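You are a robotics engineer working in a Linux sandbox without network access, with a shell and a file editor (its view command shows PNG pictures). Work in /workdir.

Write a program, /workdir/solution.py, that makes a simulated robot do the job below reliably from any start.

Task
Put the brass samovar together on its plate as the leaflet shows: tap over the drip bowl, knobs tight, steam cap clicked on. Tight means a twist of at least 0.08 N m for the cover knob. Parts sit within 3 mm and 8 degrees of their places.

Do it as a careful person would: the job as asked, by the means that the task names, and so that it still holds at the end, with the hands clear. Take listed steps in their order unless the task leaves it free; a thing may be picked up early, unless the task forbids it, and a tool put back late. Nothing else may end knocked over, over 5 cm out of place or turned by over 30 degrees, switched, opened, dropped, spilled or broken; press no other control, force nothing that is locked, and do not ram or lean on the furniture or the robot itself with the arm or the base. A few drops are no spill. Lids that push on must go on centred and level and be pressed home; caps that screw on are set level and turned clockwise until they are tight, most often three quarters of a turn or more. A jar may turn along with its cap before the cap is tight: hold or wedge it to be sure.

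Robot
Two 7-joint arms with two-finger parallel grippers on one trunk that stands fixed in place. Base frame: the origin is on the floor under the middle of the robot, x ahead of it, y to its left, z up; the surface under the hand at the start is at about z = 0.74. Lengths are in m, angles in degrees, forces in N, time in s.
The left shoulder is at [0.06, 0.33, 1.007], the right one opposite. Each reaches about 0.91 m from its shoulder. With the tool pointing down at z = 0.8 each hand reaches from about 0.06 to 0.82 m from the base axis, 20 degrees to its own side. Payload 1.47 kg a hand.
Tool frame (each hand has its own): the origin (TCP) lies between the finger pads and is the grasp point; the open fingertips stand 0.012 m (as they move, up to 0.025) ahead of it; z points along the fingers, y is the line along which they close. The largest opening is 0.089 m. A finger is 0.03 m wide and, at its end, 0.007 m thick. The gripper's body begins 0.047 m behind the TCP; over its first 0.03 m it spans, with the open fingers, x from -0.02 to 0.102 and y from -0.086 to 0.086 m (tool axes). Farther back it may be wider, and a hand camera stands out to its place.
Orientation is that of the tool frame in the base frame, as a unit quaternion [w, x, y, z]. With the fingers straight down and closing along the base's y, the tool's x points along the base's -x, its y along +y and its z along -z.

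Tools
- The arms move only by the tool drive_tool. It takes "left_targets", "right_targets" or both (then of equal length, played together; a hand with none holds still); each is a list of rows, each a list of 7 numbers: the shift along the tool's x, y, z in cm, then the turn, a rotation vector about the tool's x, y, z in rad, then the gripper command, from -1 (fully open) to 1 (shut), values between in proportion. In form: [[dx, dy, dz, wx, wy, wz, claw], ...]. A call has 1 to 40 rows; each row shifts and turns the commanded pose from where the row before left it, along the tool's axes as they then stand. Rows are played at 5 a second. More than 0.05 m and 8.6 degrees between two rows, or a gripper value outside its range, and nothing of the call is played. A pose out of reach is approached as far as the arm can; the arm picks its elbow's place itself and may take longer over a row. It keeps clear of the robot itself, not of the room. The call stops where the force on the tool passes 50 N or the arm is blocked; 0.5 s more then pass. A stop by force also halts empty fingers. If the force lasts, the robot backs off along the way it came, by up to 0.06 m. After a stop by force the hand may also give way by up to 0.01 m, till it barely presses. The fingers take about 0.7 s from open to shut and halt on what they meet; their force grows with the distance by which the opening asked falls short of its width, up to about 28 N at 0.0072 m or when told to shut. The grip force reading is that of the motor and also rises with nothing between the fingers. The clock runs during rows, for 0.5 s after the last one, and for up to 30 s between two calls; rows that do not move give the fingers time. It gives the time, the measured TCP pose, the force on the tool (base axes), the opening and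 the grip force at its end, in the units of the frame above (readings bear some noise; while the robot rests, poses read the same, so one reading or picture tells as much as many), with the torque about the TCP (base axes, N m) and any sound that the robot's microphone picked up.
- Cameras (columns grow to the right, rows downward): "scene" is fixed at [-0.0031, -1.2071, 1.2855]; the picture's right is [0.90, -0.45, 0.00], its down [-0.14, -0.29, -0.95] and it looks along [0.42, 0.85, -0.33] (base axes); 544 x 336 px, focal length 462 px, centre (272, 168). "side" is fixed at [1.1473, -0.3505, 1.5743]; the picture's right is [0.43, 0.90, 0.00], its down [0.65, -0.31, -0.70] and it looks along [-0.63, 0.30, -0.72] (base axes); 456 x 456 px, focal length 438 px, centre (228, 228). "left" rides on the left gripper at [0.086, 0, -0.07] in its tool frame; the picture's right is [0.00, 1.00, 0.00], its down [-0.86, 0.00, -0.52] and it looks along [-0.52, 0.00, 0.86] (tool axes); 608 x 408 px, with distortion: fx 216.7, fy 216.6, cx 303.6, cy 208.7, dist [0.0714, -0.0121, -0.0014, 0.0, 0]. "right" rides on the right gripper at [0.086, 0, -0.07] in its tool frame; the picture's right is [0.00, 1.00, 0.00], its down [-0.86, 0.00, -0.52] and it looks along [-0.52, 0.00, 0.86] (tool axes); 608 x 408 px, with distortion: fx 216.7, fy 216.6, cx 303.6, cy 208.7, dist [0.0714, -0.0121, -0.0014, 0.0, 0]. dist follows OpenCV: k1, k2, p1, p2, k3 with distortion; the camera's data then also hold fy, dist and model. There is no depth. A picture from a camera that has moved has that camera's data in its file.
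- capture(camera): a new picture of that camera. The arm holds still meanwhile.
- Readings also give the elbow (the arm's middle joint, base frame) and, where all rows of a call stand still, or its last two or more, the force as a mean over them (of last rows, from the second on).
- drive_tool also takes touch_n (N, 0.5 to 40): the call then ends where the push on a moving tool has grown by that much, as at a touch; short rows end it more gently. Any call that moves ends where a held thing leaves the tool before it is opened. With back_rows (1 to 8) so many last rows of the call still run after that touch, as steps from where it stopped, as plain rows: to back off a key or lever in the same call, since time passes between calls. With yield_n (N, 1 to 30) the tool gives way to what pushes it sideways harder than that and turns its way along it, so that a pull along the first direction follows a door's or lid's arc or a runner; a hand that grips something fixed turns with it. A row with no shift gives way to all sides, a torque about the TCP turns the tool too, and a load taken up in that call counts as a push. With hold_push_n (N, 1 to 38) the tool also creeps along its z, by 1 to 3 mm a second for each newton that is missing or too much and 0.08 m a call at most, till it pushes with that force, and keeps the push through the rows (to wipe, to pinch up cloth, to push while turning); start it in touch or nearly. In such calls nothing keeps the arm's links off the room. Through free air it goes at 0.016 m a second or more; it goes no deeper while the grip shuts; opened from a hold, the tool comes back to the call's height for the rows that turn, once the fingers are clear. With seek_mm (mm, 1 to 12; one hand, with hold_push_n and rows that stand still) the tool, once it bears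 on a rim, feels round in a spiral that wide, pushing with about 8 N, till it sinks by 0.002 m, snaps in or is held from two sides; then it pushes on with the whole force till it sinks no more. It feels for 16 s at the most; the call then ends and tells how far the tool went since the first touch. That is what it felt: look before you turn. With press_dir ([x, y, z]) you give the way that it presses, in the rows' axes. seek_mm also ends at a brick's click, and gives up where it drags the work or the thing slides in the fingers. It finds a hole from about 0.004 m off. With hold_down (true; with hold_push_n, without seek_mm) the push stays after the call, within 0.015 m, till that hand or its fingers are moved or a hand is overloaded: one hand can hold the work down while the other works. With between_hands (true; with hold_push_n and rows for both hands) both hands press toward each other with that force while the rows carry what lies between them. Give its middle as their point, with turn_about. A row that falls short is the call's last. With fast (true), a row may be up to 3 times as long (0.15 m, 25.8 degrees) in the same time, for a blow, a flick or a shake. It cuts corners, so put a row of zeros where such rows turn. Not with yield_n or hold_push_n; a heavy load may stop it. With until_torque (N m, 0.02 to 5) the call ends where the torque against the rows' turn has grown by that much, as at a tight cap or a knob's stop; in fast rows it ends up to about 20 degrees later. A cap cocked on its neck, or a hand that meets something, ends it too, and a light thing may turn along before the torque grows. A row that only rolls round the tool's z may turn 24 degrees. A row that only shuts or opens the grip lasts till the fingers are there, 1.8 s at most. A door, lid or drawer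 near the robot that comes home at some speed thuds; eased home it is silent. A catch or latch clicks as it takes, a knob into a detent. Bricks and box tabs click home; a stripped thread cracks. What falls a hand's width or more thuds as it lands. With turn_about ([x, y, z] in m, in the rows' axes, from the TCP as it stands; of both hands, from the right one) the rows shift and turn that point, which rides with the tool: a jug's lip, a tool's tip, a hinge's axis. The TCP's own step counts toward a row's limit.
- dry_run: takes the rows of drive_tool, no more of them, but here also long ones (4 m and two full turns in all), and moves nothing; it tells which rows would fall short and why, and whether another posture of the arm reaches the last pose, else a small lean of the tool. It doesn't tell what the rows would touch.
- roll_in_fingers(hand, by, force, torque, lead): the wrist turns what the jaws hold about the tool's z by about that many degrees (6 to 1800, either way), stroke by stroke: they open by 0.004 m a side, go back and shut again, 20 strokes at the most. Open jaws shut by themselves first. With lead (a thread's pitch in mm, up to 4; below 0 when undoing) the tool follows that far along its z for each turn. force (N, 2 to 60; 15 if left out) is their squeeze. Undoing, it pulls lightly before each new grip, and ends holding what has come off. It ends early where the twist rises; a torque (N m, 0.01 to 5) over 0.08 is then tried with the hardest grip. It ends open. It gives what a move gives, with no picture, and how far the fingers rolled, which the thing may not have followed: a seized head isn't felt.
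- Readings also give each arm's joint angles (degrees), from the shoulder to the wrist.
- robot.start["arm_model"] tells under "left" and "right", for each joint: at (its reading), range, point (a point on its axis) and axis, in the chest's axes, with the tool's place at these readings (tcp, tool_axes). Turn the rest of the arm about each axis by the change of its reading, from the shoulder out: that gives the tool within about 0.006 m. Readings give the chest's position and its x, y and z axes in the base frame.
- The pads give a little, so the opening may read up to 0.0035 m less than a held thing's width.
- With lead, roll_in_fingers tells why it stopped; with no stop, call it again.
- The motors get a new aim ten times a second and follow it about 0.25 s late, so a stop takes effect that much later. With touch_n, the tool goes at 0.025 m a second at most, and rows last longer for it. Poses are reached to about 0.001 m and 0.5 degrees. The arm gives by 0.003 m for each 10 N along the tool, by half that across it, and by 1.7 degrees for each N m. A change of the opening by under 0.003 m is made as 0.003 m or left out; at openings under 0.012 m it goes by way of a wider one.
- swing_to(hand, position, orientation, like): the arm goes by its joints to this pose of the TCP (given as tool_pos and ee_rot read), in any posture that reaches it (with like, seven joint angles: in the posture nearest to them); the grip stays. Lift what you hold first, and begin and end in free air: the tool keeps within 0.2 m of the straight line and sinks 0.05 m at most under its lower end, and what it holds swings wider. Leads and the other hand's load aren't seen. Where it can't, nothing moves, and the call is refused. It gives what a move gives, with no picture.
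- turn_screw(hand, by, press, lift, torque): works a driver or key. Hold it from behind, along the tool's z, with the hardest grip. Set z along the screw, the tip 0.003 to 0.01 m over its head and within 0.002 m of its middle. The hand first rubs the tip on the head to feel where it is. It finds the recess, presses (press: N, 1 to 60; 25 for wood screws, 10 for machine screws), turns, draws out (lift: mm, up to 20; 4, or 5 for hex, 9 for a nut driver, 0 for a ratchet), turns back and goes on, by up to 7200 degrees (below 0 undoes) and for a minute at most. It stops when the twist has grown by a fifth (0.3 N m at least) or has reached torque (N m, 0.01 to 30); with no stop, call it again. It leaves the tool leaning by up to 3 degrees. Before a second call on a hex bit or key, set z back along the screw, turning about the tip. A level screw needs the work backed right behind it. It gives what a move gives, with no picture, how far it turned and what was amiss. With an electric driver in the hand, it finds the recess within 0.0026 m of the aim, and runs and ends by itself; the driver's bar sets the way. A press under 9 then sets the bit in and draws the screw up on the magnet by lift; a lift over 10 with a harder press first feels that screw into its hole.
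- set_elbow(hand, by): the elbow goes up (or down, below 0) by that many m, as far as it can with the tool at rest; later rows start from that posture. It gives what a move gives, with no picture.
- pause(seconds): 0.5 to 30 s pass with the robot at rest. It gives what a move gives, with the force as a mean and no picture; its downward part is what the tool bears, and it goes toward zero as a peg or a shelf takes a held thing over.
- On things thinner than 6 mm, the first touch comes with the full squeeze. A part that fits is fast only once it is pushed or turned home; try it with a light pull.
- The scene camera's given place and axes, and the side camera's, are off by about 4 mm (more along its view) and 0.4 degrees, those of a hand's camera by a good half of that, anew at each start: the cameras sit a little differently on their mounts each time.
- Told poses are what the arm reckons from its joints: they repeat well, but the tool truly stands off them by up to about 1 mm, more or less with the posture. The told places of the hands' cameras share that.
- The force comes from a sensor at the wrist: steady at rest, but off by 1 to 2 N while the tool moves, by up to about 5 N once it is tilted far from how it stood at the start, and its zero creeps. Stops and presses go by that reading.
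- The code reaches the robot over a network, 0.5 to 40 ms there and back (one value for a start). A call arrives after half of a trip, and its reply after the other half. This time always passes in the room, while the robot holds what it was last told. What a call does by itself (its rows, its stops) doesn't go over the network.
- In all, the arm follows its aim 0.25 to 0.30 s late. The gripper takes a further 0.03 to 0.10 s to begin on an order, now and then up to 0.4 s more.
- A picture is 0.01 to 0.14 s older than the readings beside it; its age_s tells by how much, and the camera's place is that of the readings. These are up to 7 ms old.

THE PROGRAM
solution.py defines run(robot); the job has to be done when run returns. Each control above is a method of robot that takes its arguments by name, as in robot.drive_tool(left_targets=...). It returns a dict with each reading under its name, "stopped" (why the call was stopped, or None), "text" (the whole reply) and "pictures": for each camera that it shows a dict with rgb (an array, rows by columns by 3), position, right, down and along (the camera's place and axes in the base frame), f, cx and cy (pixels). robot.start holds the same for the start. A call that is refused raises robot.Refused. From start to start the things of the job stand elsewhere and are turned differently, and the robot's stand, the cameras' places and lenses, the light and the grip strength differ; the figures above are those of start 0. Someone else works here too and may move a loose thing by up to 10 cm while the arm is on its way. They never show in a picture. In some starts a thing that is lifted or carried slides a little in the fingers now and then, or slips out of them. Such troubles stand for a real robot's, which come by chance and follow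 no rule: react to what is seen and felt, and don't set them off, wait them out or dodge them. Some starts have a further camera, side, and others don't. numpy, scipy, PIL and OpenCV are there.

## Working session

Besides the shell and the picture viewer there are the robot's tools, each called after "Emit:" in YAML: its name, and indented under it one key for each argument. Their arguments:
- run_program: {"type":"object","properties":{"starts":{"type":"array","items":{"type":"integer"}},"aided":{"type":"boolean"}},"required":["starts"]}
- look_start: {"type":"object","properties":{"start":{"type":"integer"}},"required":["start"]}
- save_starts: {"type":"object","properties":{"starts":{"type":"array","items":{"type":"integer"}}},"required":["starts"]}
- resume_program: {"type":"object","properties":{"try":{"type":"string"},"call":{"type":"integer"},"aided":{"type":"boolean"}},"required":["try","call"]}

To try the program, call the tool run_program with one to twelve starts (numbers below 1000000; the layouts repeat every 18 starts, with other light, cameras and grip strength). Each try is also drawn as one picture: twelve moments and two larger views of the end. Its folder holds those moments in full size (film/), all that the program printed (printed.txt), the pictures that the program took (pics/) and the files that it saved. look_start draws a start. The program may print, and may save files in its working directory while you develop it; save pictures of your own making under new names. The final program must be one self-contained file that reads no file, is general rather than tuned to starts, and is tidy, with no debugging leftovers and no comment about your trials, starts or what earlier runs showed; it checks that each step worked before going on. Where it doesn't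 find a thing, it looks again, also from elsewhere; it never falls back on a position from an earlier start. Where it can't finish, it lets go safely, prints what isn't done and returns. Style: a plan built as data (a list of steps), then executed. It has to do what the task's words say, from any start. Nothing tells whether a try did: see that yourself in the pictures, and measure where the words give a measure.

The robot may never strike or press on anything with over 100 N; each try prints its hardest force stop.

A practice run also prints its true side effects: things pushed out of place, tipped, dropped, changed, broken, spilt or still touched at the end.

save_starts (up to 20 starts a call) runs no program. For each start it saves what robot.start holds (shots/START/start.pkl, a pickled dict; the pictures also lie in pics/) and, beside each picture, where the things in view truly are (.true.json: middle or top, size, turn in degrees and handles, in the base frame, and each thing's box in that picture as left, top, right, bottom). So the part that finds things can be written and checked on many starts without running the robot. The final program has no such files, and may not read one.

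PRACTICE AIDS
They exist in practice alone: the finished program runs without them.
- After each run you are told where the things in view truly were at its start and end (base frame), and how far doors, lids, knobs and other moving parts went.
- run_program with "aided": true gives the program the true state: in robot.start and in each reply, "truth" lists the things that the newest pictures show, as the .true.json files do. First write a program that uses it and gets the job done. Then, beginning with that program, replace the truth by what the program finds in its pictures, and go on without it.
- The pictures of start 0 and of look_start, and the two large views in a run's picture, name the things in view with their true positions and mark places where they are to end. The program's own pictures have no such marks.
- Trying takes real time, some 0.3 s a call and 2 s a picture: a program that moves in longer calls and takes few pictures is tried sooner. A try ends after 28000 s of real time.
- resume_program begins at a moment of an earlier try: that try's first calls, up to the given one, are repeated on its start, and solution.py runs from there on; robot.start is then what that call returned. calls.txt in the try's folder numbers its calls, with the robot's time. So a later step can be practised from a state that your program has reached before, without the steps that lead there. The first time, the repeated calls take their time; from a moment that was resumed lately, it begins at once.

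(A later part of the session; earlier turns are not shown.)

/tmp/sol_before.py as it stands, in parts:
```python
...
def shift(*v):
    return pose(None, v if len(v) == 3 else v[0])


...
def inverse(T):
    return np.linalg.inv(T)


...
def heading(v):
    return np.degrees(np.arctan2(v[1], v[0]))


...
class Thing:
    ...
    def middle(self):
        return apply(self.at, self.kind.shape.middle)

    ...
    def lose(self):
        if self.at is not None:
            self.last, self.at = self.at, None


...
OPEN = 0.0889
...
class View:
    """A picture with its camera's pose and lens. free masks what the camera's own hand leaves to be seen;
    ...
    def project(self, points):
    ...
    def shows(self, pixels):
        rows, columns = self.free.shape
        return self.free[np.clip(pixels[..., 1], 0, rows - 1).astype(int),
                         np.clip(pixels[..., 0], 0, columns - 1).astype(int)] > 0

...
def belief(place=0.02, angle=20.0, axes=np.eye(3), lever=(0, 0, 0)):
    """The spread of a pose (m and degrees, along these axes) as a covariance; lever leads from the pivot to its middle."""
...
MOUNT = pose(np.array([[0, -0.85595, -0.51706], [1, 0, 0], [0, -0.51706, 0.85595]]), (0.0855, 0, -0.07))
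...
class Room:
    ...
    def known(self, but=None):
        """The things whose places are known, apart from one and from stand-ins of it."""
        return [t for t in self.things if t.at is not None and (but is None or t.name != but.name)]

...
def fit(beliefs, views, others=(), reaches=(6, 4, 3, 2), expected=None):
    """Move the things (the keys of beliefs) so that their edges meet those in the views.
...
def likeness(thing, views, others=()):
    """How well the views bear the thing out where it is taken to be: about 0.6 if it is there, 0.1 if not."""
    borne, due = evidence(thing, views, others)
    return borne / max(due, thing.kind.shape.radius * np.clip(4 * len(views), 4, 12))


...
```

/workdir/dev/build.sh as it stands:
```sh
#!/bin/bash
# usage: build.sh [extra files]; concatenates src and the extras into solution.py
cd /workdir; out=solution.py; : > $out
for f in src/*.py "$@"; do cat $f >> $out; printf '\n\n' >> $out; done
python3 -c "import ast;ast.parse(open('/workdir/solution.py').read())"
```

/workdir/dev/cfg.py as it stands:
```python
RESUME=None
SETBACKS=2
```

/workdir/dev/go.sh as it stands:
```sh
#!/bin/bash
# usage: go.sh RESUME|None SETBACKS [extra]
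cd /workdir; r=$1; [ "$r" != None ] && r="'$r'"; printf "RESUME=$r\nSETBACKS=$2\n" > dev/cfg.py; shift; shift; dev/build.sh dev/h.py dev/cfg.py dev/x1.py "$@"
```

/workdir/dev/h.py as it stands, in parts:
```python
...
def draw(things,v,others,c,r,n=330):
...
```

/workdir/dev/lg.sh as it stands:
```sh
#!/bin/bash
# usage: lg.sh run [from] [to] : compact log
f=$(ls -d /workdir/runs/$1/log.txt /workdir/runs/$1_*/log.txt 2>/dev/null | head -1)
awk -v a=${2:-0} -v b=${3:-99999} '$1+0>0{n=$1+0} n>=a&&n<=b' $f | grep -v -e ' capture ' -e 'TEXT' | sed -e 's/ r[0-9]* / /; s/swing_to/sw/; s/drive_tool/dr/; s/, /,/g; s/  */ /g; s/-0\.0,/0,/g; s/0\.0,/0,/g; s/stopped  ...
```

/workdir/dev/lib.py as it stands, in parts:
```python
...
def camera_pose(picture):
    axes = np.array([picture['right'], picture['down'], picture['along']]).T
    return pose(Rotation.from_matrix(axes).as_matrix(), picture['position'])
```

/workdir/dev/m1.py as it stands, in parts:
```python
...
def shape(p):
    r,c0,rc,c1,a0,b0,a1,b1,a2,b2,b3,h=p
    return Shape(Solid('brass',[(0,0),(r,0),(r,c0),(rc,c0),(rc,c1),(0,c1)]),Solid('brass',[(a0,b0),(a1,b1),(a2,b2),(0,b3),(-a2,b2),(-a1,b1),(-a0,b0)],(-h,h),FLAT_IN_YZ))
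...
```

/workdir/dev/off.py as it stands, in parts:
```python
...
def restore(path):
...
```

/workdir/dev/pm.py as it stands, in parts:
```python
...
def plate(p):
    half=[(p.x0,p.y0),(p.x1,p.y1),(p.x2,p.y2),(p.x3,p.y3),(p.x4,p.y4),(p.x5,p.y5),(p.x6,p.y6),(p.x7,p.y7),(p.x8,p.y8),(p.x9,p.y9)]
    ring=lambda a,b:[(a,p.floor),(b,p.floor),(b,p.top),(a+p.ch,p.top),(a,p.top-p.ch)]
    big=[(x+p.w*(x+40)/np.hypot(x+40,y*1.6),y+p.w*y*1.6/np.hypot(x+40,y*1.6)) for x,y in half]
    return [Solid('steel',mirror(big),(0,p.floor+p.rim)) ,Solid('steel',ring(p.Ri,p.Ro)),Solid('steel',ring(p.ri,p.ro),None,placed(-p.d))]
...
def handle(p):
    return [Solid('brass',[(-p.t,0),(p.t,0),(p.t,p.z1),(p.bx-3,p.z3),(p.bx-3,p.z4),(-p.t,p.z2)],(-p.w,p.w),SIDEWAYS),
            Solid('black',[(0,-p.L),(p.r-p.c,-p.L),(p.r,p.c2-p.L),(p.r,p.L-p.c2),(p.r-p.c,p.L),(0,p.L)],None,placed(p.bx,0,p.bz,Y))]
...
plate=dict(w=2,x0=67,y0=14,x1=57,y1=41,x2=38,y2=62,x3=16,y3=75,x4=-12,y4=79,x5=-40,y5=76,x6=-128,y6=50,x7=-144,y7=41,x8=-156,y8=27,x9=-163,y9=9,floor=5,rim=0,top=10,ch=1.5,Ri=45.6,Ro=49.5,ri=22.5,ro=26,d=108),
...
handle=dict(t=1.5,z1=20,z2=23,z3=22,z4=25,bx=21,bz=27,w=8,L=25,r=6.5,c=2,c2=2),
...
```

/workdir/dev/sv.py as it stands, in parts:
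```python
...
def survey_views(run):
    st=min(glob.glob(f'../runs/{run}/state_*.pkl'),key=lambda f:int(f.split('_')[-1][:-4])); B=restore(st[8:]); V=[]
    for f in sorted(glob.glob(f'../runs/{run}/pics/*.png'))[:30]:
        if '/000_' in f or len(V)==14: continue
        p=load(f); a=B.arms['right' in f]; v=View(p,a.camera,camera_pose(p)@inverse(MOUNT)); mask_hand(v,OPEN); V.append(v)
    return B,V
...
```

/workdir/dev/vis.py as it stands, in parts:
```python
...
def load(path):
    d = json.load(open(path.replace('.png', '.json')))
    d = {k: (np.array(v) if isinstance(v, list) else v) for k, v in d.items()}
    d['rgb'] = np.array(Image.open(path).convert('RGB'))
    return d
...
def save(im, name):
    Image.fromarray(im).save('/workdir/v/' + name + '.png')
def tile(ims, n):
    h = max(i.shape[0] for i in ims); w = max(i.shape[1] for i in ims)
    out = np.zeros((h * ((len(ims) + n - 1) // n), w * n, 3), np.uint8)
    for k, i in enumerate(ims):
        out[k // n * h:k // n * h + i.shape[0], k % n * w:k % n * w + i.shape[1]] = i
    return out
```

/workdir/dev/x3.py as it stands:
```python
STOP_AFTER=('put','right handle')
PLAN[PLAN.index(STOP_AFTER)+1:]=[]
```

```bash
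cd /workdir/dev; W=200 ./lg.sh 037_start46 167 338 | grep -e '#' -e STOP -e '=='; cat show.py
```

```text
 # sits handle 1 [1. 0.66] true-mine [ 0.2 -0.2 0.7] tilt 3/0.1 yaw 181.0/90.7
 # off [ 0.8 0.4 -0.8] 0.3 0.1
== put right handle
 # examine handle 2 [1. 0.57] true-mine [0.2 0.2 1.1] tilt 160/159.7 yaw 198.0/107.8
 # plan handle 2 LAY-BY [-0.08 0.2 0.01] tilt 105 42 left 17.3
 # near handle 2 left (20.7,0,26.6) lean 0 in part 160
 # sight handle 2 [0.81 1. ] true-mine [-0.8 -0.5 0. ] tilt 105/104.7 yaw 169.0/79.4
 # lower True [-0.1 0. 2.5]
 # examine handle 2 [1. 0.64] true-mine [-0.1 0.1 1. ] tilt 160/158.4 yaw 167.0/77.6
 # plan handle 2 LAY-BY [-0.1 0.22 0.03] tilt 90 11 right 24.4
 # near handle 2 right (0,0,5) lean 42 in part 160
 # sight handle 2 [0.73 1. ] true-mine [-0.3 -0.3 0.4] tilt 89/89.4 yaw 109.0/32.3
 # lower True [0.1 0.3 2.2]
 # examine handle 2 [1. 0.64] true-mine [-2.1 -0.4 4.9] tilt 43/95.7 yaw 90.0/-1.4
 # plan handle 2 seat 36 right 10.5
 # near handle 2 right (20.7,0,26.6) lean 1 in part 95
 # sight handle 2 [0.41 0.65] true-mine [ 0.5 -7.9 -5.9] tilt 53/20.0 yaw 181.0/-88.4 true-mine [0. 0.3 0.3] tilt 0/0.1 yaw 1.0/0.9
 # sight handle 2 [0.39 0.64] true-mine [ 0.5 -9.7 -2.7] tilt 33/0.8 yaw 181.0/-89.5 true-mine [-0.1 0.4 0.1] tilt 0/0.1 yaw 1.0/0.9
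 # lower False [ 0.1 0.3 32.7]
 # sight handle 2 [0.43 0.6 ] true-mine [ -0.2 -10.3 -2.2] tilt 32/1.8 yaw 181.0/-89.7 true-mine [-0.5 -0. 0.2] tilt 0/0.1 yaw 1.0/0.8
 # lower False [-0.3 0.5 32.1]
 # sight handle 2 [0.48 0.61] true-mine [ -0.6 -11.7 -3.4] tilt 31/6.5 yaw 181.0/-89.2 true-mine [-0.6 0.1 0.3] tilt 0/0.1 yaw 1.0/0.7
 # sight handle 2 [0.39 0.6 ] true-mine [ 0.1 -13.6 -3.1] tilt 24/9.7 yaw 181.0/-89.2 true-mine [-0.5 0. 0.4] tilt 0/0.1 yaw 1.0/0.8
 # sight handle 2 [0.42 0.63] true-mine [ 0.1 -13.4 -0.7] tilt 15/0.2 yaw 181.0/-89.3 true-mine [-0.7 0.1 0.1] tilt 0/0.1 yaw 1.0/0.7
 # lower False [ 1.4 -0.2 32.7]
 # sight handle 2 [0.48 0.63] true-mine [ 0. -10.8 0.8] tilt 15/15.8 yaw 181.0/-89.1 true-mine [-0.6 0.3 0.3] tilt 0/0.1 yaw 1.0/0.9
 # sight handle 2 [0.44 0.62] true-mine [ -0.6 -10.9 -2.7] tilt 31/1.4 yaw 181.0/-89.1 true-mine [-0.6 0.1 0.3] tilt 0/0.1 yaw 1.0/0.7
 # lower False [-1.3 0.2 31.3]
 # sight handle 2 [0.42 0.6 ] true-mine [ -0.3 -12.3 -3.8] tilt 29/8.0 yaw 181.0/-89.2 true-mine [-0.5 -0. 0.4] tilt 0/0.1 yaw 1.0/0.6
 # sight handle 2 [0.43 0.6 ] true-mine [ -0.5 -14.3 -3.2] tilt 21/9.7 yaw 181.0/-89.4 true-mine [-0.4 -0.1 0.3] tilt 0/0.1 yaw 1.0/0.7
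 # sight handle 2 [0.42 0.63] true-mine [ -0.3 -14.9 -2.2] tilt 11/4.6 yaw 181.0/-89.3 true-mine [-0.5 0.1 0.4] tilt 0/0.1 yaw 1.0/0.7
 # sight handle 2 [0.46 0.62] true-mine [ 0.3 -16.4 -1.9] tilt 7/7.7 yaw 181.0/-89.4 true-mine [-0.5 0.3 0.3] tilt 0/0.1 yaw 1.0/0.7
 # SETBACK the handle 2 could not be lined up
 # sight handle 2 [0.4 1. ] true-mine [ -0.1 -17. 0.5] tilt 1/0.3 yaw 181.0/-89.3
297 t512.2 dr right 11x[-2.35,0.04,2.59,0,0,0.0] c1.00 {'touch_n': 3} [0.5009,0.1833,0.7988] F [0.2,0,1.6] M [-0.12,0.02,0.03] gap 0.05 27.9 STOP10 
 # lower True [-0.6 -0.5 0.3]
== inspect
== put right handle
 # examine handle 2 [1. 0.67] true-mine [0. 0.7 0.7] tilt 43/42.9 yaw 180.0/90.5
 # plan handle 2 seat 126 left 5.5
 # near handle 2 left (20.7,0,26.6) lean 8 in part 35
 # sight handle 2 [0.69 0.62] true-mine [-0.2 -0. 0.1] tilt 2/2.3 yaw 1.0/-89.1 true-mine [-0.1 0.6 -0.2] tilt 0/0.2 yaw 1.0/0.8
331 t569.1 dr left 16x[-2.04,-0.06,3.09,0,0,0.0] c1.00 {'touch_n': 3} [0.6324,-0.0945,0.926] F [0,1.1,1.9] M [0.04,0.02,-0.01] gap 0.05 28.0 STOP16 
 # lower True [0.3 0. 0. ]
 # sits handle 2 [1. 0.63] true-mine [0.2 0.3 0.1] tilt 3/0.5 yaw 1.0/-89.1
 # off [ 1.1 0.2 -1.2] 0.2 0.0
== end
import sys,glob
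from vis import *
run=sys.argv[1]; fs=[f for p in sys.argv[2:] for f in sorted(glob.glob(f'/workdir/runs/{run}*/dbg/*{p}*.png'))]
print([f.split('/')[-1][:-4] for f in fs])
ims=[]
for f in fs:
    im=np.array(Image.open(f)); 
    for k in range(im.shape[1]//im.shape[0]):
        p=im[:,k*im.shape[0]:(k+1)*im.shape[0]].copy(); cv2.putText(p,f.split('/')[-1][:-4],(3,14),0,.5,(255,255,255),1); ims.append(p)
save(tile(ims[:12],4),'a')
```

```bash
cd /workdir/dev; ls ../runs/037_start46/dbg | grep png | tail -28 | tr '\n' ' '; python - <<'E'
from vis import *
import glob
fs=['037_start56/dbg/213_examine_handle.png']+[f[len('/workdir/runs/'):] for f in sorted(glob.glob('/workdir/runs/037_start46/dbg/*handle.png')) if 215<int(f.split('/')[-1][:3])<262]
ims=[]
for f in fs:
    im=np.array(Image.open('/workdir/runs/'+f))
    for k in range(im.shape[1]//im.shape[0]):
        p=im[:,k*im.shape[0]:(k+1)*im.shape[0]].copy(); cv2.putText(p,f.split('/')[-1][:-4],(3,14),0,.5,(255,255,255),1); ims.append(p)
save(tile(ims[:12],4),'a')
E
```

```text
114_sits_tank.png 121_examine_lever.png 135_sight_lever.png 142_sits_lever.png 147_examine_handle.png 159_sight_handle.png 167_sits_handle.png 173_examine_handle.png 184_sight_handle.png 193_examine_handle.png 205_sight_handle.png 217_examine_handle.png 232_sight_handle.png 235_sight_handle.png 244_sight_handle.png 252_sight_handle.png 255_sight_handle.png 258_sight_handle.png 267_sight_handle.png 270_sight_handle.png 279_sight_handle.png 282_sight_handle.png 285_sight_handle.png 288_sight_handle.png 294_sight_handle.png 312_examine_handle.png 328_sight_handle.png 336_sits_handle.png 
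```

View /workdir/v/a.png

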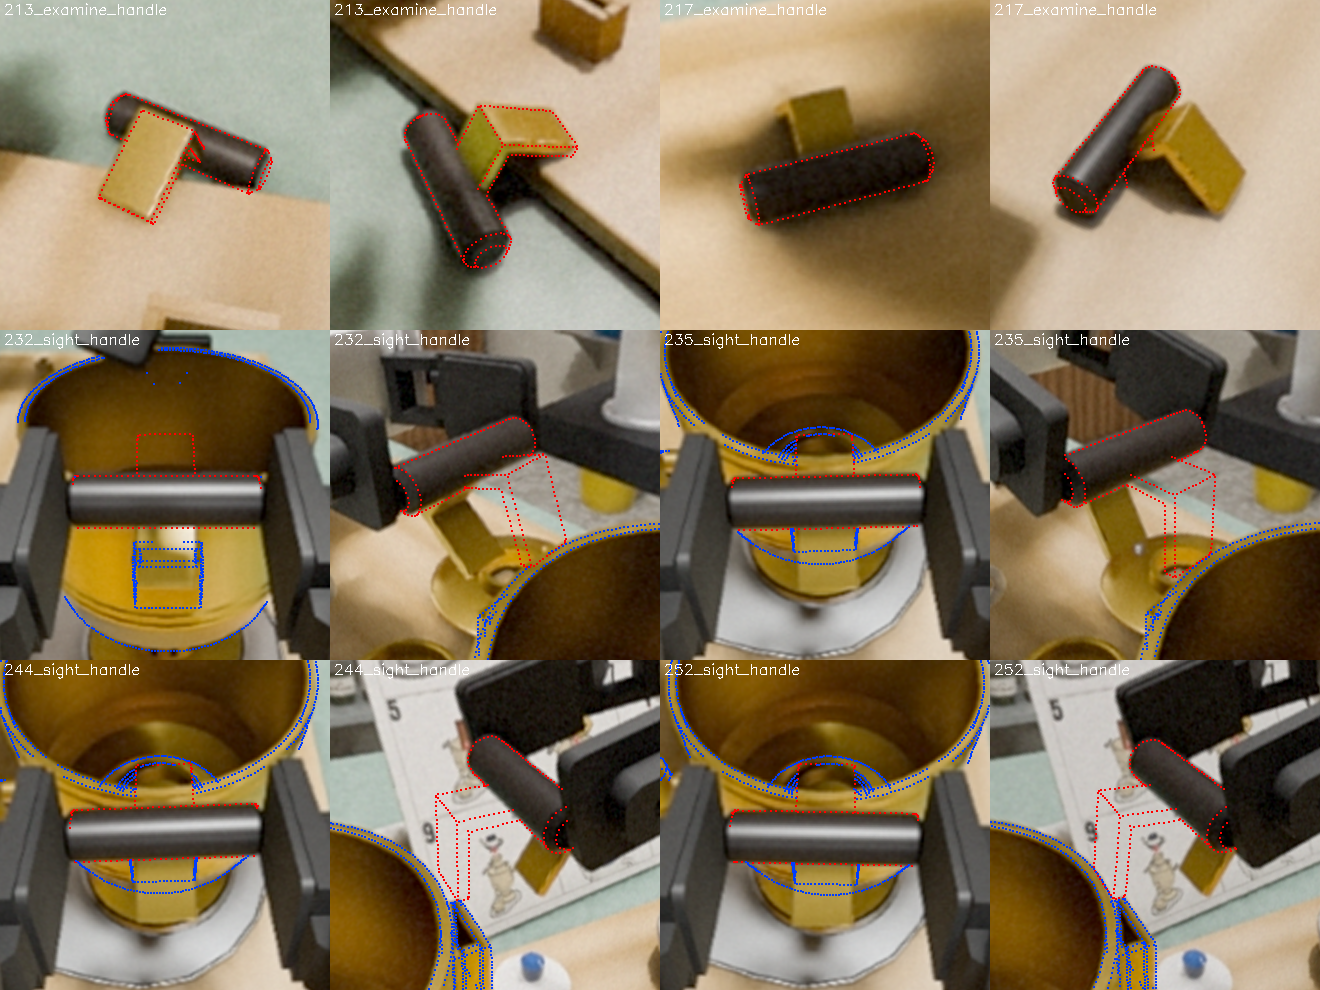

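```bash
cd /workdir/dev; cat sv.py | head -30; python - <<'E'
import json,glob
d=json.load(open(glob.glob('/workdir/shots/2/pics/*scene*.true.json')[0]))
for t in (d if isinstance(d,list) else d['things'] if 'things' in d else d.values()):
    if 'board' in str(t.get('name')) : print(t)
E
python - <<'E'
from off import *
import glob,re
for f in sorted(glob.glob('../runs/03[47]_start*')):
    st=sorted(glob.glob(f+'/state_*.pkl'),key=lambda s:int(s.split('_')[-1][:-4]))
    S=pickle.load(open(st[0],'rb')); b=S['things']['board']; p=S['things']['plate']
    print(f[8:],'board',b[:3,3].round(4),round(heading(b[:3,0]),2),'plate-50',(p@shift(-.05,0,0))[:3,3].round(4),round(heading(p[:3,0]),2), 'rel',(inverse(p@shift(-.05,0,0))@b)[:3,3].round(4)*1000)
E
```

```text
from off import *
def survey_views(run):
    st=min(glob.glob(f'../runs/{run}/state_*.pkl'),key=lambda f:int(f.split('_')[-1][:-4])); B=restore(st[8:]); V=[]
    for f in sorted(glob.glob(f'../runs/{run}/pics/*.png'))[:30]:
        if '/000_' in f or len(V)==14: continue
        p=load(f); a=B.arms['right' in f]; v=View(p,a.camera,camera_pose(p)@inverse(MOUNT)); mask_hand(v,OPEN); V.append(v)
    return B,V
def true_plate(run):
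    for l in open(f'../runs/{run}/log.txt'):
        if 'sight foot' in l and l.count('true-mine')==2:
            s=l.split('true-mine')[2]; return np.array(s[s.index('[')+1:s.index(']')].split(),float)*MM
{'name': 'samovar parts board', 'centre': [0.63, -0.07, 0.756], 'size': [0.88, 0.34, 0.032], 'yaw': -90.0, 'tilt': 0, 'foot_top_z': [0.74, 0.772], 'box': [178, 113, 396, 295]}
034_start21 board [0.4812 0.1293 0.7519] 0.06 plate-50 [0.4801 0.1298 0.7515] 0.08 rel [ 1.1 -0.4  0.4]
034_start23 board [0.531  0.0279 0.752 ] 0.11 plate-50 [0.5299 0.03   0.7519] -0.01 rel [ 1.  -2.1  0.1]
034_start24 board [0.4289 0.0764 0.7518] -0.01 plate-50 [0.4298 0.0791 0.7515] 0.09 rel [-1.  -2.7  0.4]
034_start25 board [ 0.531  -0.0703  0.7515] 0.04 plate-50 [ 0.5302 -0.0701  0.7515] 0.01 rel [ 0.8 -0.2 -0. ]
034_start26 board [0.5825 0.0319 0.7522] 0.04 plate-50 [0.5812 0.0307 0.7523] -0.0 rel [ 1.3  1.2 -0.1]
034_start27 board [0.5813 0.129  0.752 ] 0.16 plate-50 [0.5802 0.1295 0.7521] -0.23 rel [ 1.1 -0.5 -0.1]
034_start30 board [ 0.4791 -0.0196  0.7519] 0.09 plate-50 [ 0.4801 -0.0199  0.7517] -0.07 rel [-1.   0.3  0.2]
034_start33 board [0.5681 0.0828 0.7521] 0.03 plate-50 [0.5665 0.0826 0.7518] -0.16 rel [1.7 0.2 0.2]
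034_start34 board [ 0.4757 -0.0769  0.7518] 1.53 plate-50 [ 0.4752 -0.0787  0.7517] 1.4 rel [0.6 1.8 0.1]
034_start53 board [ 0.6284 -0.0213  0.7516] -0.1 plate-50 [ 0.6298 -0.0203  0.751 ] 0.17 rel [-1.4 -1.   0.6]
037_start46 board [ 0.5803 -0.0194  0.7515] 0.07 plate-50 [ 0.5797 -0.0201  0.7511] -0.23 rel [0.6 0.7 0.4]
037_start56 board [ 0.6296 -0.073   0.7517] -0.05 plate-50 [ 0.63   -0.0713  0.7512] -0.03 rel [-0.4 -1.7  0.5]
```

```bash
cd /workdir; sed -n 40,297p src/a_geometry.py | grep -n -e '^def ' -e '^class ' -e '    def ' | cut -c1-150; cat src/d_views.py | grep -n -e '^def ' -e '^class ' -e '    def ' | cut -c1-150; sed -n '/def edges/,/return/p' src/a_geometry.py | tail -22; sed -n '/^def in_sight/,/^$/p;/def sees/,/^$/p' src/d_views.py
```

```text
1:def shift(*v):
5:def spin(vector, about=(0, 0, 0)):
10:def turn(axis, degrees, about=(0, 0, 0)):
14:def inverse(T):
18:def apply(T, points):
22:def apply_each(poses, points):
26:def frame(y, z, place):
32:def rotation_vector(T):
36:def angle_between(A, B):
41:def distance(A, B):
45:def tilt_of(T):
49:def heading(v):
53:def wrap(degrees, period=360):
57:def align(a, b, about=(0, 0, 0)):
66:def between(A, B, count):
77:class Solid:
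80:    def __init__(self, colour, outline, span=None, frame=None):
91:    def points(self, side, along, third):
99:    def divide(lengths, spacing):
105:    def edge_samples(self, eye, spacing):
129:    def edges(self, eye, spacing):
134:    def surface(self, spacing):
145:    def corners(self):
151:    def outline_distance(self, a, b):
161:    def distance(self, points):
170:def placed(x=0, y=0, z=0, axis=Z):
174:def box(colour, xs, ys, zs, frame=None):
178:def rod(colour, radius, start, end, bore=0):
184:class Shape:
189:    def __init__(self, *solids):
199:    def table(self):
214:    def distance(self, points):
222:    def skin(self, spacing):
227:    def hides(self, points, eye):
245:    def boldness(self, points, ways, eye):
253:    def edges(self, eye, spacing, which=slice(None)):
3:def sample(image, pixels):
11:def fill_hull(mask, pixels, margin):
17:def in_sight(eye, points, things, balls):
32:def ramp(value, start, end):
37:class Camera:
43:class View:
47:    def __init__(self, picture, camera, tool):
58:    def tint(self, colour):
76:    def project(self, points):
87:    def shows(self, pixels):
92:    def sees(self, points, things=()):
98:    def grain(self, blur):
112:    def bustle(self):
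117:    def agreement(self, pixels, normals, blur):
125:    def normals(self, points, ways):
129:    def pixel_size(self, point):
132:    def edge_frames(self, points, ways):
139:    def edge_peaks(self, pixels, normals, reach):
155:def mask_hand(view, gap):
165:def belief(place=0.02, angle=20.0, axes=np.eye(3), lever=(0, 0, 0)):
174:def solve_edges(slopes, offsets, strengths, prior, drift, blur):
195:def calibrate_mount(pictures):
203:    def settle(offset):
    def edges(self, eye, spacing):
        side, along, third, way = self.edge_samples(eye, spacing)
        points = self.points(side, along, third)
        return points, unit(self.points(side, along + 1e-3 * (1 - way), third + 1e-3 * way) - points)
    def edges(self, eye, spacing, which=slice(None)):
        """The edges of these solids that are seen from eye (part frame): points and directions."""
        found = [s.edges(eye, spacing) for s in self.solids[which]]
        points, ways = (np.concatenate([f[k] for f in found]) for k in (0, 1))
        keep = ~self.hides(points, eye) & (self.distance(points) > -0.4 * self.cell)
        return points[keep], ways[keep]
def in_sight(eye, points, things, balls):
    """Which points neither these things nor these balls (rows of x, y, z, radius) hide from eye."""
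    rays, ranges = unit(points - eye), np.linalg.norm(points - eye, axis=1)
    middles = balls[:, :3] - eye
    along = np.clip(rays @ middles.T, 0, ranges[:, None])
    seen = np.all(np.sum(middles ** 2, 1) - 2 * along * (rays @ middles.T) + along ** 2 > balls[:, 3] ** 2, 1)
    for thing in things:
        along = np.clip(rays @ (thing.middle - eye), 0, ranges)
        near = seen & (np.linalg.norm(eye + rays * along[:, None] - thing.middle, axis=1) < thing.kind.shape.radius)
        if near.any():
            back = inverse(thing.at)
            seen[near] = ~thing.kind.shape.hides(apply(back, points[near]), apply(back, eye))
    return seen

    def sees(self, points, things=()):
        """Which points lie in the picture and are not hidden by the arms or by these things."""
        seen = self.shows(self.project(points))
        seen[seen] = in_sight(self.eye[:3, 3], points[seen], (*self.fingers, *things), self.balls)
        return seen
```

```bash
cd /workdir/dev; cat > t10.py <<'E'
from sv import *
import time
T={21:(.48,.13),23:(.53,.03),24:(.43,.08),25:(.53,-.07),26:(.58,.03),27:(.58,.13),30:(.48,-.02),53:(.63,-.02),46:(.58,-.02),56:(.63,-.07)}
for n,t in T.items():
    run=('037' if n in(46,56) else '034')+f'_start{n}'
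    B,V=survey_views(run); b=B.board; e=lambda:f"{((b.at[:3,3]-(*t,.752))*1000).round(1)} {heading(b.at[:3,0]):.2f}"
    s=e(); t0=time.time(); fit({b:belief((0.003,0.003,0.0003),(0.02,0.02,.5))},V,B.room.known(),(5,3,2,2)); s2=e()
    b.at=B.plate.at@shift(-.05,0,0); s3=e(); fit({b:belief((0.003,0.003,0.0003),(0.02,0.02,.5))},V,B.room.known(),(4,3,2,2))
    print(n,s,'| refit',s2,'| plate',s3,'| refit',e(),round(time.time()-t0,1),len(V),round(likeness(b,V,B.room.known()),2))
E
python t10.py
```

```text
21 [ 1.2 -0.7 -0.1] 0.06 | refit [ 1.2 -2.2 -0.8] -0.03 | plate [ 0.1 -0.2 -0.5] 0.08 | refit [ 1.2 -2.  -1.1] -0.03 5.0 14 0.5
23 [ 1.  -2.1 -0. ] 0.11 | refit [ 1.9 -1.3 -0.7] 0.02 | plate [-0.1 -0.  -0.1] -0.01 | refit [ 1.9 -1.3 -0.7] 0.02 1.1 14 0.47
24 [-1.1 -3.6 -0.2] -0.01 | refit [-0.2 -2.5 -1.1] -0.06 | plate [-0.2 -0.9 -0.5] 0.09 | refit [-0.2 -1.9 -1.4] -0.06 2.0 14 0.53
25 [ 1.  -0.3 -0.5] 0.04 | refit [ 1.5  0.3 -1.4] -0.07 | plate [ 0.2 -0.1 -0.5] 0.01 | refit [ 1.5  0.3 -1.4] -0.07 1.3 14 0.67
26 [2.5 1.9 0.2] 0.04 | refit [ 2.2  1.4 -0.2] -0.06 | plate [1.2 0.7 0.3] -0.00 | refit [ 2.2  0.2 -0.1] -0.06 1.2 14 0.55
27 [ 1.3 -1.   0. ] 0.16 | refit [ 1.3 -1.8 -0.7] -0.04 | plate [ 0.2 -0.5  0.1] -0.23 | refit [ 1.3 -1.9 -0.6] -0.04 1.6 14 0.56
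30 [-0.9  0.4 -0.1] 0.09 | refit [ 0.8  0.7 -1.2] -0.01 | plate [ 0.1  0.1 -0.3] -0.07 | refit [ 0.9  0.6 -1.4] -0.00 1.1 14 0.57
53 [-1.6 -1.3 -0.4] -0.10 | refit [ 0.7 -1.7 -1.5] -0.11 | plate [-0.2 -0.3 -1. ] 0.17 | refit [ 0.7 -1.6 -1.9] -0.11 1.1 14 0.6
46 [ 0.3  0.6 -0.5] 0.07 | refit [-0.7  0.6 -1.5] 0.00 | plate [-0.3 -0.1 -0.9] -0.23 | refit [-0.6  0.6 -1.7] 0.00 1.1 14 0.63
56 [-0.4 -3.  -0.3] -0.05 | refit [-0.1 -0.8 -1.6] -0.04 | plate [-0.  -1.3 -0.8] -0.03 | refit [-0.  -0.6 -2. ] -0.05 1.0 14 0.58
```

```bash
cd /workdir/dev; ls ../runs/036_start46/pics | grep png | tail -48 | tr '\n' ' '; cat > t11.py <<'E'
from off import *
import sys
B=restore('037_start46/state_167.pkl')
fs=[f for f in sorted(glob.glob('../runs/036_start46/pics/*.png'))][-40:-28]
h=[t for t in B.loose if t.name=='handle 2'][0]; c=np.array([.652,.369,.766]); ims=[]
for f in fs:
    p=load(f); a=B.arms['right' in f]; v=View(p,a.camera,camera_pose(p)@inverse(MOUNT))
    if v.shows(v.project(c[None]))[0]:
        im=draw([B.board],v,[],c,.05); cv2.putText(im,f.split('/')[-1][:-4],(3,14),0,.5,(255,255,255),1); ims.append(im)
save(tile(ims[:12],4),'a')
E
python t11.py
```

```text
204_left.png 205_right.png 209_right.png 211_right.png 214_right.png 223_left.png 224_right.png 231_right.png 232_left.png 237_left.png 239_left.png 243_left.png 251_left.png 255_right.png 258_left.png 260_left.png 262_left.png 265_left.png 267_left.png 269_left.png 271_left.png 273_left.png 278_left.png 284_left.png 287_right.png 291_left.png 293_left.png 297_left.png 303_left.png 306_right.png 309_left.png 312_left.png 315_left.png 322_left.png 325_right.png 328_left.png 330_left.png 334_left.png 340_left.png 343_right.png 347_left.png 349_left.png 352_left.png 355_left.png 362_left.png 365_right.png 368_left.png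 371_right.png 
```

View /workdir/v/a.png

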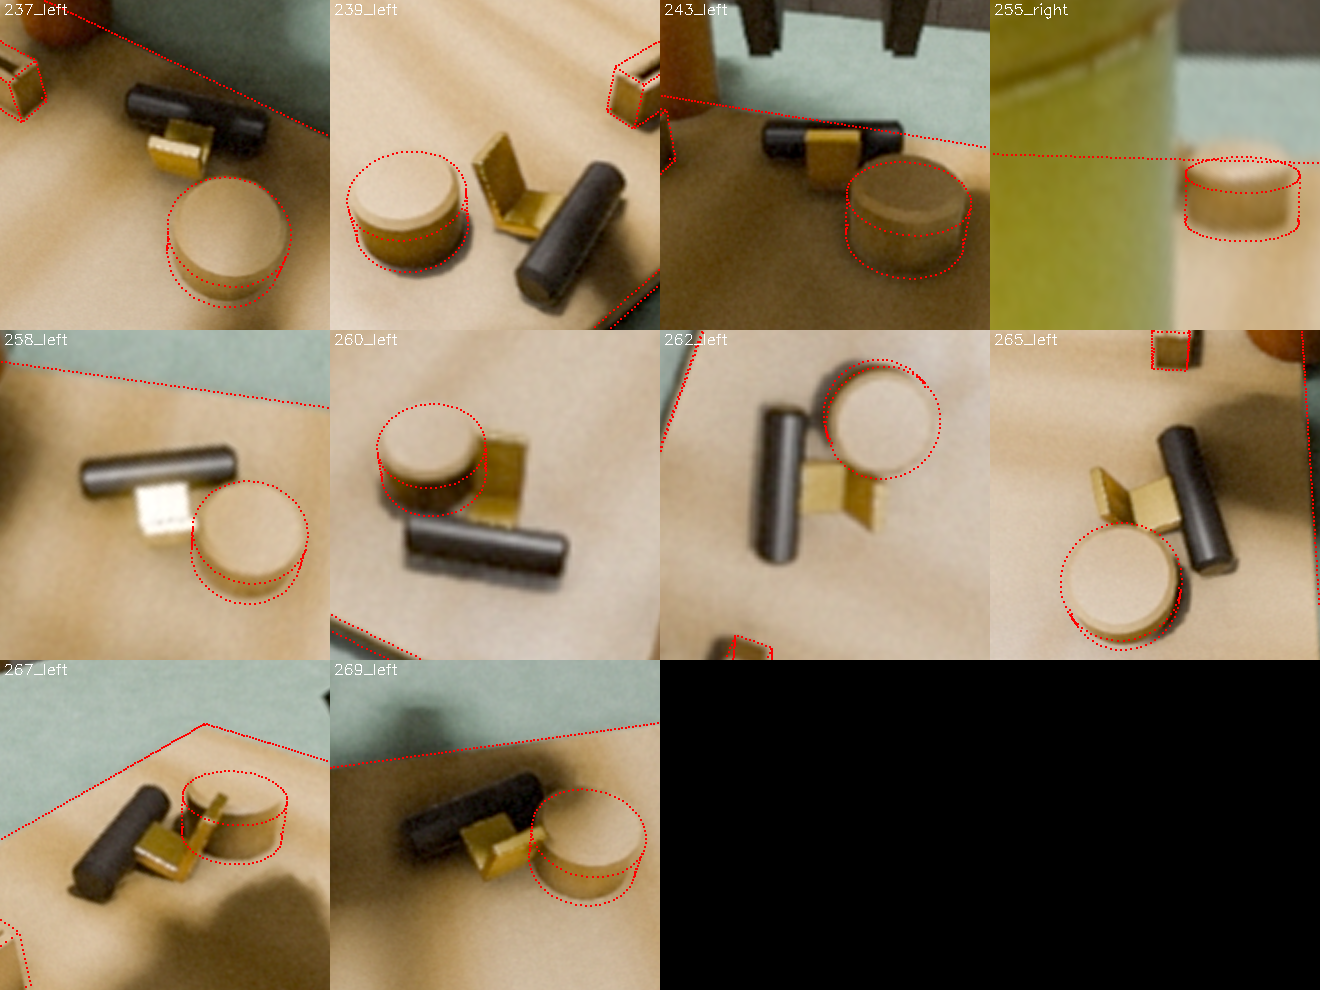

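```bash
cd /workdir; cat > dev/x4.py <<'E'
def prepare(B):
    for t in B.loose:
        if t.name==LOST: t.lose()
    for a in B.arms: a.aim=a.tool; a.claw=float(np.clip(1-2*a.gap/OPEN,-1,1))
E
echo "LOST='tank 1'" > dev/x5.py; dev/go.sh 037_start56/state_93.pkl 0 dev/x3.py dev/x4.py dev/x5.py; cat dev/why.py
```

```text
from off import *
def why(B,t,st):
    goal=shift(0,0,st.short*MM)@B.goal(st); lift=(st.lift-st.short)*MM
    print(t.name,'tilt',round(tilt_of(t.at)),t.middle.round(3),'axis',t.at[:3,2].round(2),'goal',goal[:3,3].round(3))
    for h in HOLDS[t.kind.name]:
        g,_,c=h.grips(t.kind); lean=lambda n:sorted({round(heading((-g[k][2,2],-g[k][0,2]))) for k in n})
        lv=roomy_grips(B.room,t,goal,g,h,lift); tk=roomy_grips(B.room,t,t.at,g,h,.04)
        print(' hold',h.centre,len(g),'leave',lean(lv[0]),'take',lean(tk[0]),'both',len(set(lv[0])&set(tk[0])))
        for a in B.arms:
            s1=stations(a,t,g,tk,.04); s2=stations(a,t,g,lv,lift); print('   ',a.side,'take',lean(s1.grip),'leave',lean(s2.grip),'both',len(set(s1.grip)&set(s2.grip)))
if __name__=='__main__':
    B=restore(sys.argv[1]); st=SEATS[sys.argv[2]]
    for t in B.loose:
        if t.kind.name==st.part and t not in B.seated.values(): why(B,t,st)
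```

Emit:
resume_program:
  try: "036_start56"
  call: 178
  aided: true

```text
start 56: the program ran to its end; ended at 422 s after 15 calls; force stops 0; side effects: none; picture: runs/038_start56/film.png
truly, at the start (base frame, m): keyhole plate middle [0.633, -0.07, 0.757], turned -90.0 degrees; samovar foot middle [0.631, 0.156, 0.777], turned -101.0 degrees; drip bowl middle [0.463, 0.212, 0.769], turned 120.0 degrees; samovar tank middle [0.863, 0.149, 0.791], turned 18.0 degrees; tap lever middle [0.579, 0.256, 0.777], turned -17.0 degrees; fire tube middle [0.699, 0.33, 0.822], turned 148.0 degrees; tank cover middle [0.529, -0.255, 0.763], turned -94.0 degrees; side handle middle [0.61, 0.376, 0.75], turned 72.0 degrees; side handle middle [0.667, -0.484, 0.757], turned -90.0 degrees; chimney crown middle [0.67, -0.22, 0.77], turned -90.0 degrees; little teapot middle [0.73, -0.355, 0.786], turned -80.0 degrees; little teapot top middle [0.76, -0.21, 0.767], turned -90.0 degrees; cover knob middle [0.548, -0.434, 0.763], turned -80.0 degrees; cover knob middle [0.566, -0.552, 0.75], turned -130.0 degrees; steam cap middle [0.642, -0.41, 0.76], turned 24.0 degrees; samovar parts board middle [0.63, -0.07, 0.756], turned -90.0 degrees
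truly, at the end (base frame, m): keyhole plate middle [0.633, -0.07, 0.757], turned -90.0 degrees; samovar foot middle [0.68, -0.071, 0.781], turned 172.0 degrees; drip bowl middle [0.569, -0.07, 0.773], turned 91.0 degrees; samovar tank middle [0.84, 0.127, 0.788], turned 58.0 degrees; tap lever middle [0.579, 0.256, 0.777], turned -17.0 degrees; fire tube middle [0.699, 0.33, 0.822], turned 148.0 degrees; tank cover middle [0.529, -0.255, 0.763], turned -94.0 degrees; side handle middle [0.61, 0.376, 0.75], turned 72.0 degrees; side handle middle [0.667, -0.484, 0.757], turned -90.0 degrees; chimney crown middle [0.67, -0.22, 0.77], turned -90.0 degrees; little teapot middle [0.73, -0.355, 0.786], turned -80.0 degrees; little teapot top middle [0.76, -0.21, 0.767], turned -90.0 degrees; cover knob middle [0.548, -0.434, 0.763], turned -80.0 degrees; cover knob middle [0.566, -0.552, 0.75], turned -130.0 degrees; steam cap middle [0.642, -0.41, 0.76], turned 24.0 degrees; samovar parts board middle [0.63, -0.07, 0.756], turned -90.0 degrees
truly, parts that move: churn crank turns from 0 (shut) to 360 (open) degrees: 0 at the start, 0 to 0 on the way, 0 at the end
[put tank 93-108 t422 r78 c42] put tank: no way to take the tank 1
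ENOUGH [('put', 'tank')]
== end at call 108 clock 421.9 real 78
```

```bash
cd /workdir/dev; W=200 ./lg.sh 038_start56 | grep '#'; W=200 ./lg.sh 037_start56 93 148 | grep '#'; python why.py 038_start56/state_108.pkl tank; python - <<'E'
from off import *
B=restore('038_start56/state_108.pkl'); t=B.loose[0]; print(t.at.round(3)); print([ (t.name,t.middle.round(3)) for t in B.room.known() if t.middle[0]>.7])
E
python show.py 038_start56 examine
```

```text
 # examine tank 1 [0. 0.19] true-mine [ -8.3 -37.3 4.8] tilt 73/91.7 yaw 148.0/-123.4
 # examine tank 1 [1. 0.67] true-mine [-0. 0.8 -0.7] tilt 73/73.3 yaw 148.0/96.7
 # examine tank 1 [1. 0.69] true-mine [-0.1 0.6 -0.3] tilt 73/73.0 yaw 148.0/97.0
 # SETBACK no way to take the tank 1
 # sits bowl 1 [1. 0.59] true-mine [-0.6 0.4 1.6] tilt 0/0.1 yaw 180.0/-165.7
 # off [ 0.1 0.3 -0.5] 0.1 0.0
 # examine tank 1 [1. 0.86] true-mine [ 0.3 1.2 -0.2] tilt 43/44.0 yaw 108.0/94.1
 # plan tank 1 LAY-BY [-0.15 0.16 0.01] tilt 44 6 left 11.5
 # near tank 1 left (0,66,95.7) lean 50 in part 90
 # sight tank 1 [0.72 1. ] true-mine [-0.3 0.3 -0.2] tilt 44/44.7 yaw 167.0/153.9
 # lower True [ 0.7 -0.5 2.6]
 # examine tank 1 [1. 0.69] true-mine [1. 0.2 0.2] tilt 43/44.1 yaw 167.0/153.7
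 # plan tank 1 seat 126 left 2.7
 # near tank 1 left (0,57.4,125) lean 34 in part 10
 # sight tank 1 [0.42 0.63] true-mine [-0.1 0.5 1.4] tilt 6/5.2 yaw -3.0/-2.6 true-mine [-0.7 1.1 1.5] tilt 0/0.1 yaw 261.0/-0.1
 # sight tank 1 [0.38 0.64] true-mine [-0.7 0.6 1.5] tilt 1/0.2 yaw 0.0/-0.1 true-mine [-0.9 1.2 1.8] tilt 0/0.2 yaw 261.0/-0.1
 # lower True [ 0.3 -0.6 0.8]
 # sits tank 1 [1. 0.5] true-mine [0.1 0.5 1.3] tilt 0/0.4 yaw 0.0/-0.0
 # off [-0.2 -0. 0.9] 0.2 0.1
tank 1 tilt 73 [0.84  0.126 0.788] axis [ 0.96 -0.01  0.29] goal [ 0.679 -0.07   0.793]
 hold (0, 57.4, 125) 236 leave [-10, -9, -7, -5, -3, 0, 3, 5, 7, 9, 10] take [-10, -9, -7, -5, -3, 0, 3, 5, 7, 9, 10] both 141
    left take [] leave [-10, -9, -7, -5, -3, 0, 3, 5] both 0
    right take [] leave [-10, -9, -7, -5, -3, 0, 3, 5, 7, 9] both 0
 hold (0, 57.4, 115) 144 leave [-31, -26, -22, -19, -18, -13, -10, -7, 0, 7, 10, 13, 18, 19, 22, 26, 31] take [-31, -26, -22, -19, -18, -13, -10, -7, 0, 7, 10, 13, 18, 19, 22, 26, 31] both 82
    left take [] leave [-31, -26, -22, -19, -18, -13, -10, -7, 0, 7, 10, 13, 19] both 0
    right take [] leave [-31, -26, -22, -19, -18, -13, -10, -7, 0, 7, 10, 13, 18, 19] both 0
 hold (0, 66, 95.7) 4 leave [-63, 0] take [0] both 1
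    left take [] leave [] both 0
    right take [] leave [-63] both 0
[[-0.111 -0.27   0.956  0.777]
 [ 0.91  -0.415 -0.012  0.153]
 [ 0.401  0.869  0.292  0.781]
 [ 0.     0.     0.     1.   ]]
[('leaflet', array([ 0.947, -0.355,  0.872])), ('tank 1', array([0.84 , 0.126, 0.788])), ('pot 1', array([ 0.729, -0.356,  0.785])), ('lid 1', array([ 0.76 , -0.211,  0.767]))]
['101_examine_tank', '104_examine_tank', '108_examine_tank']
```

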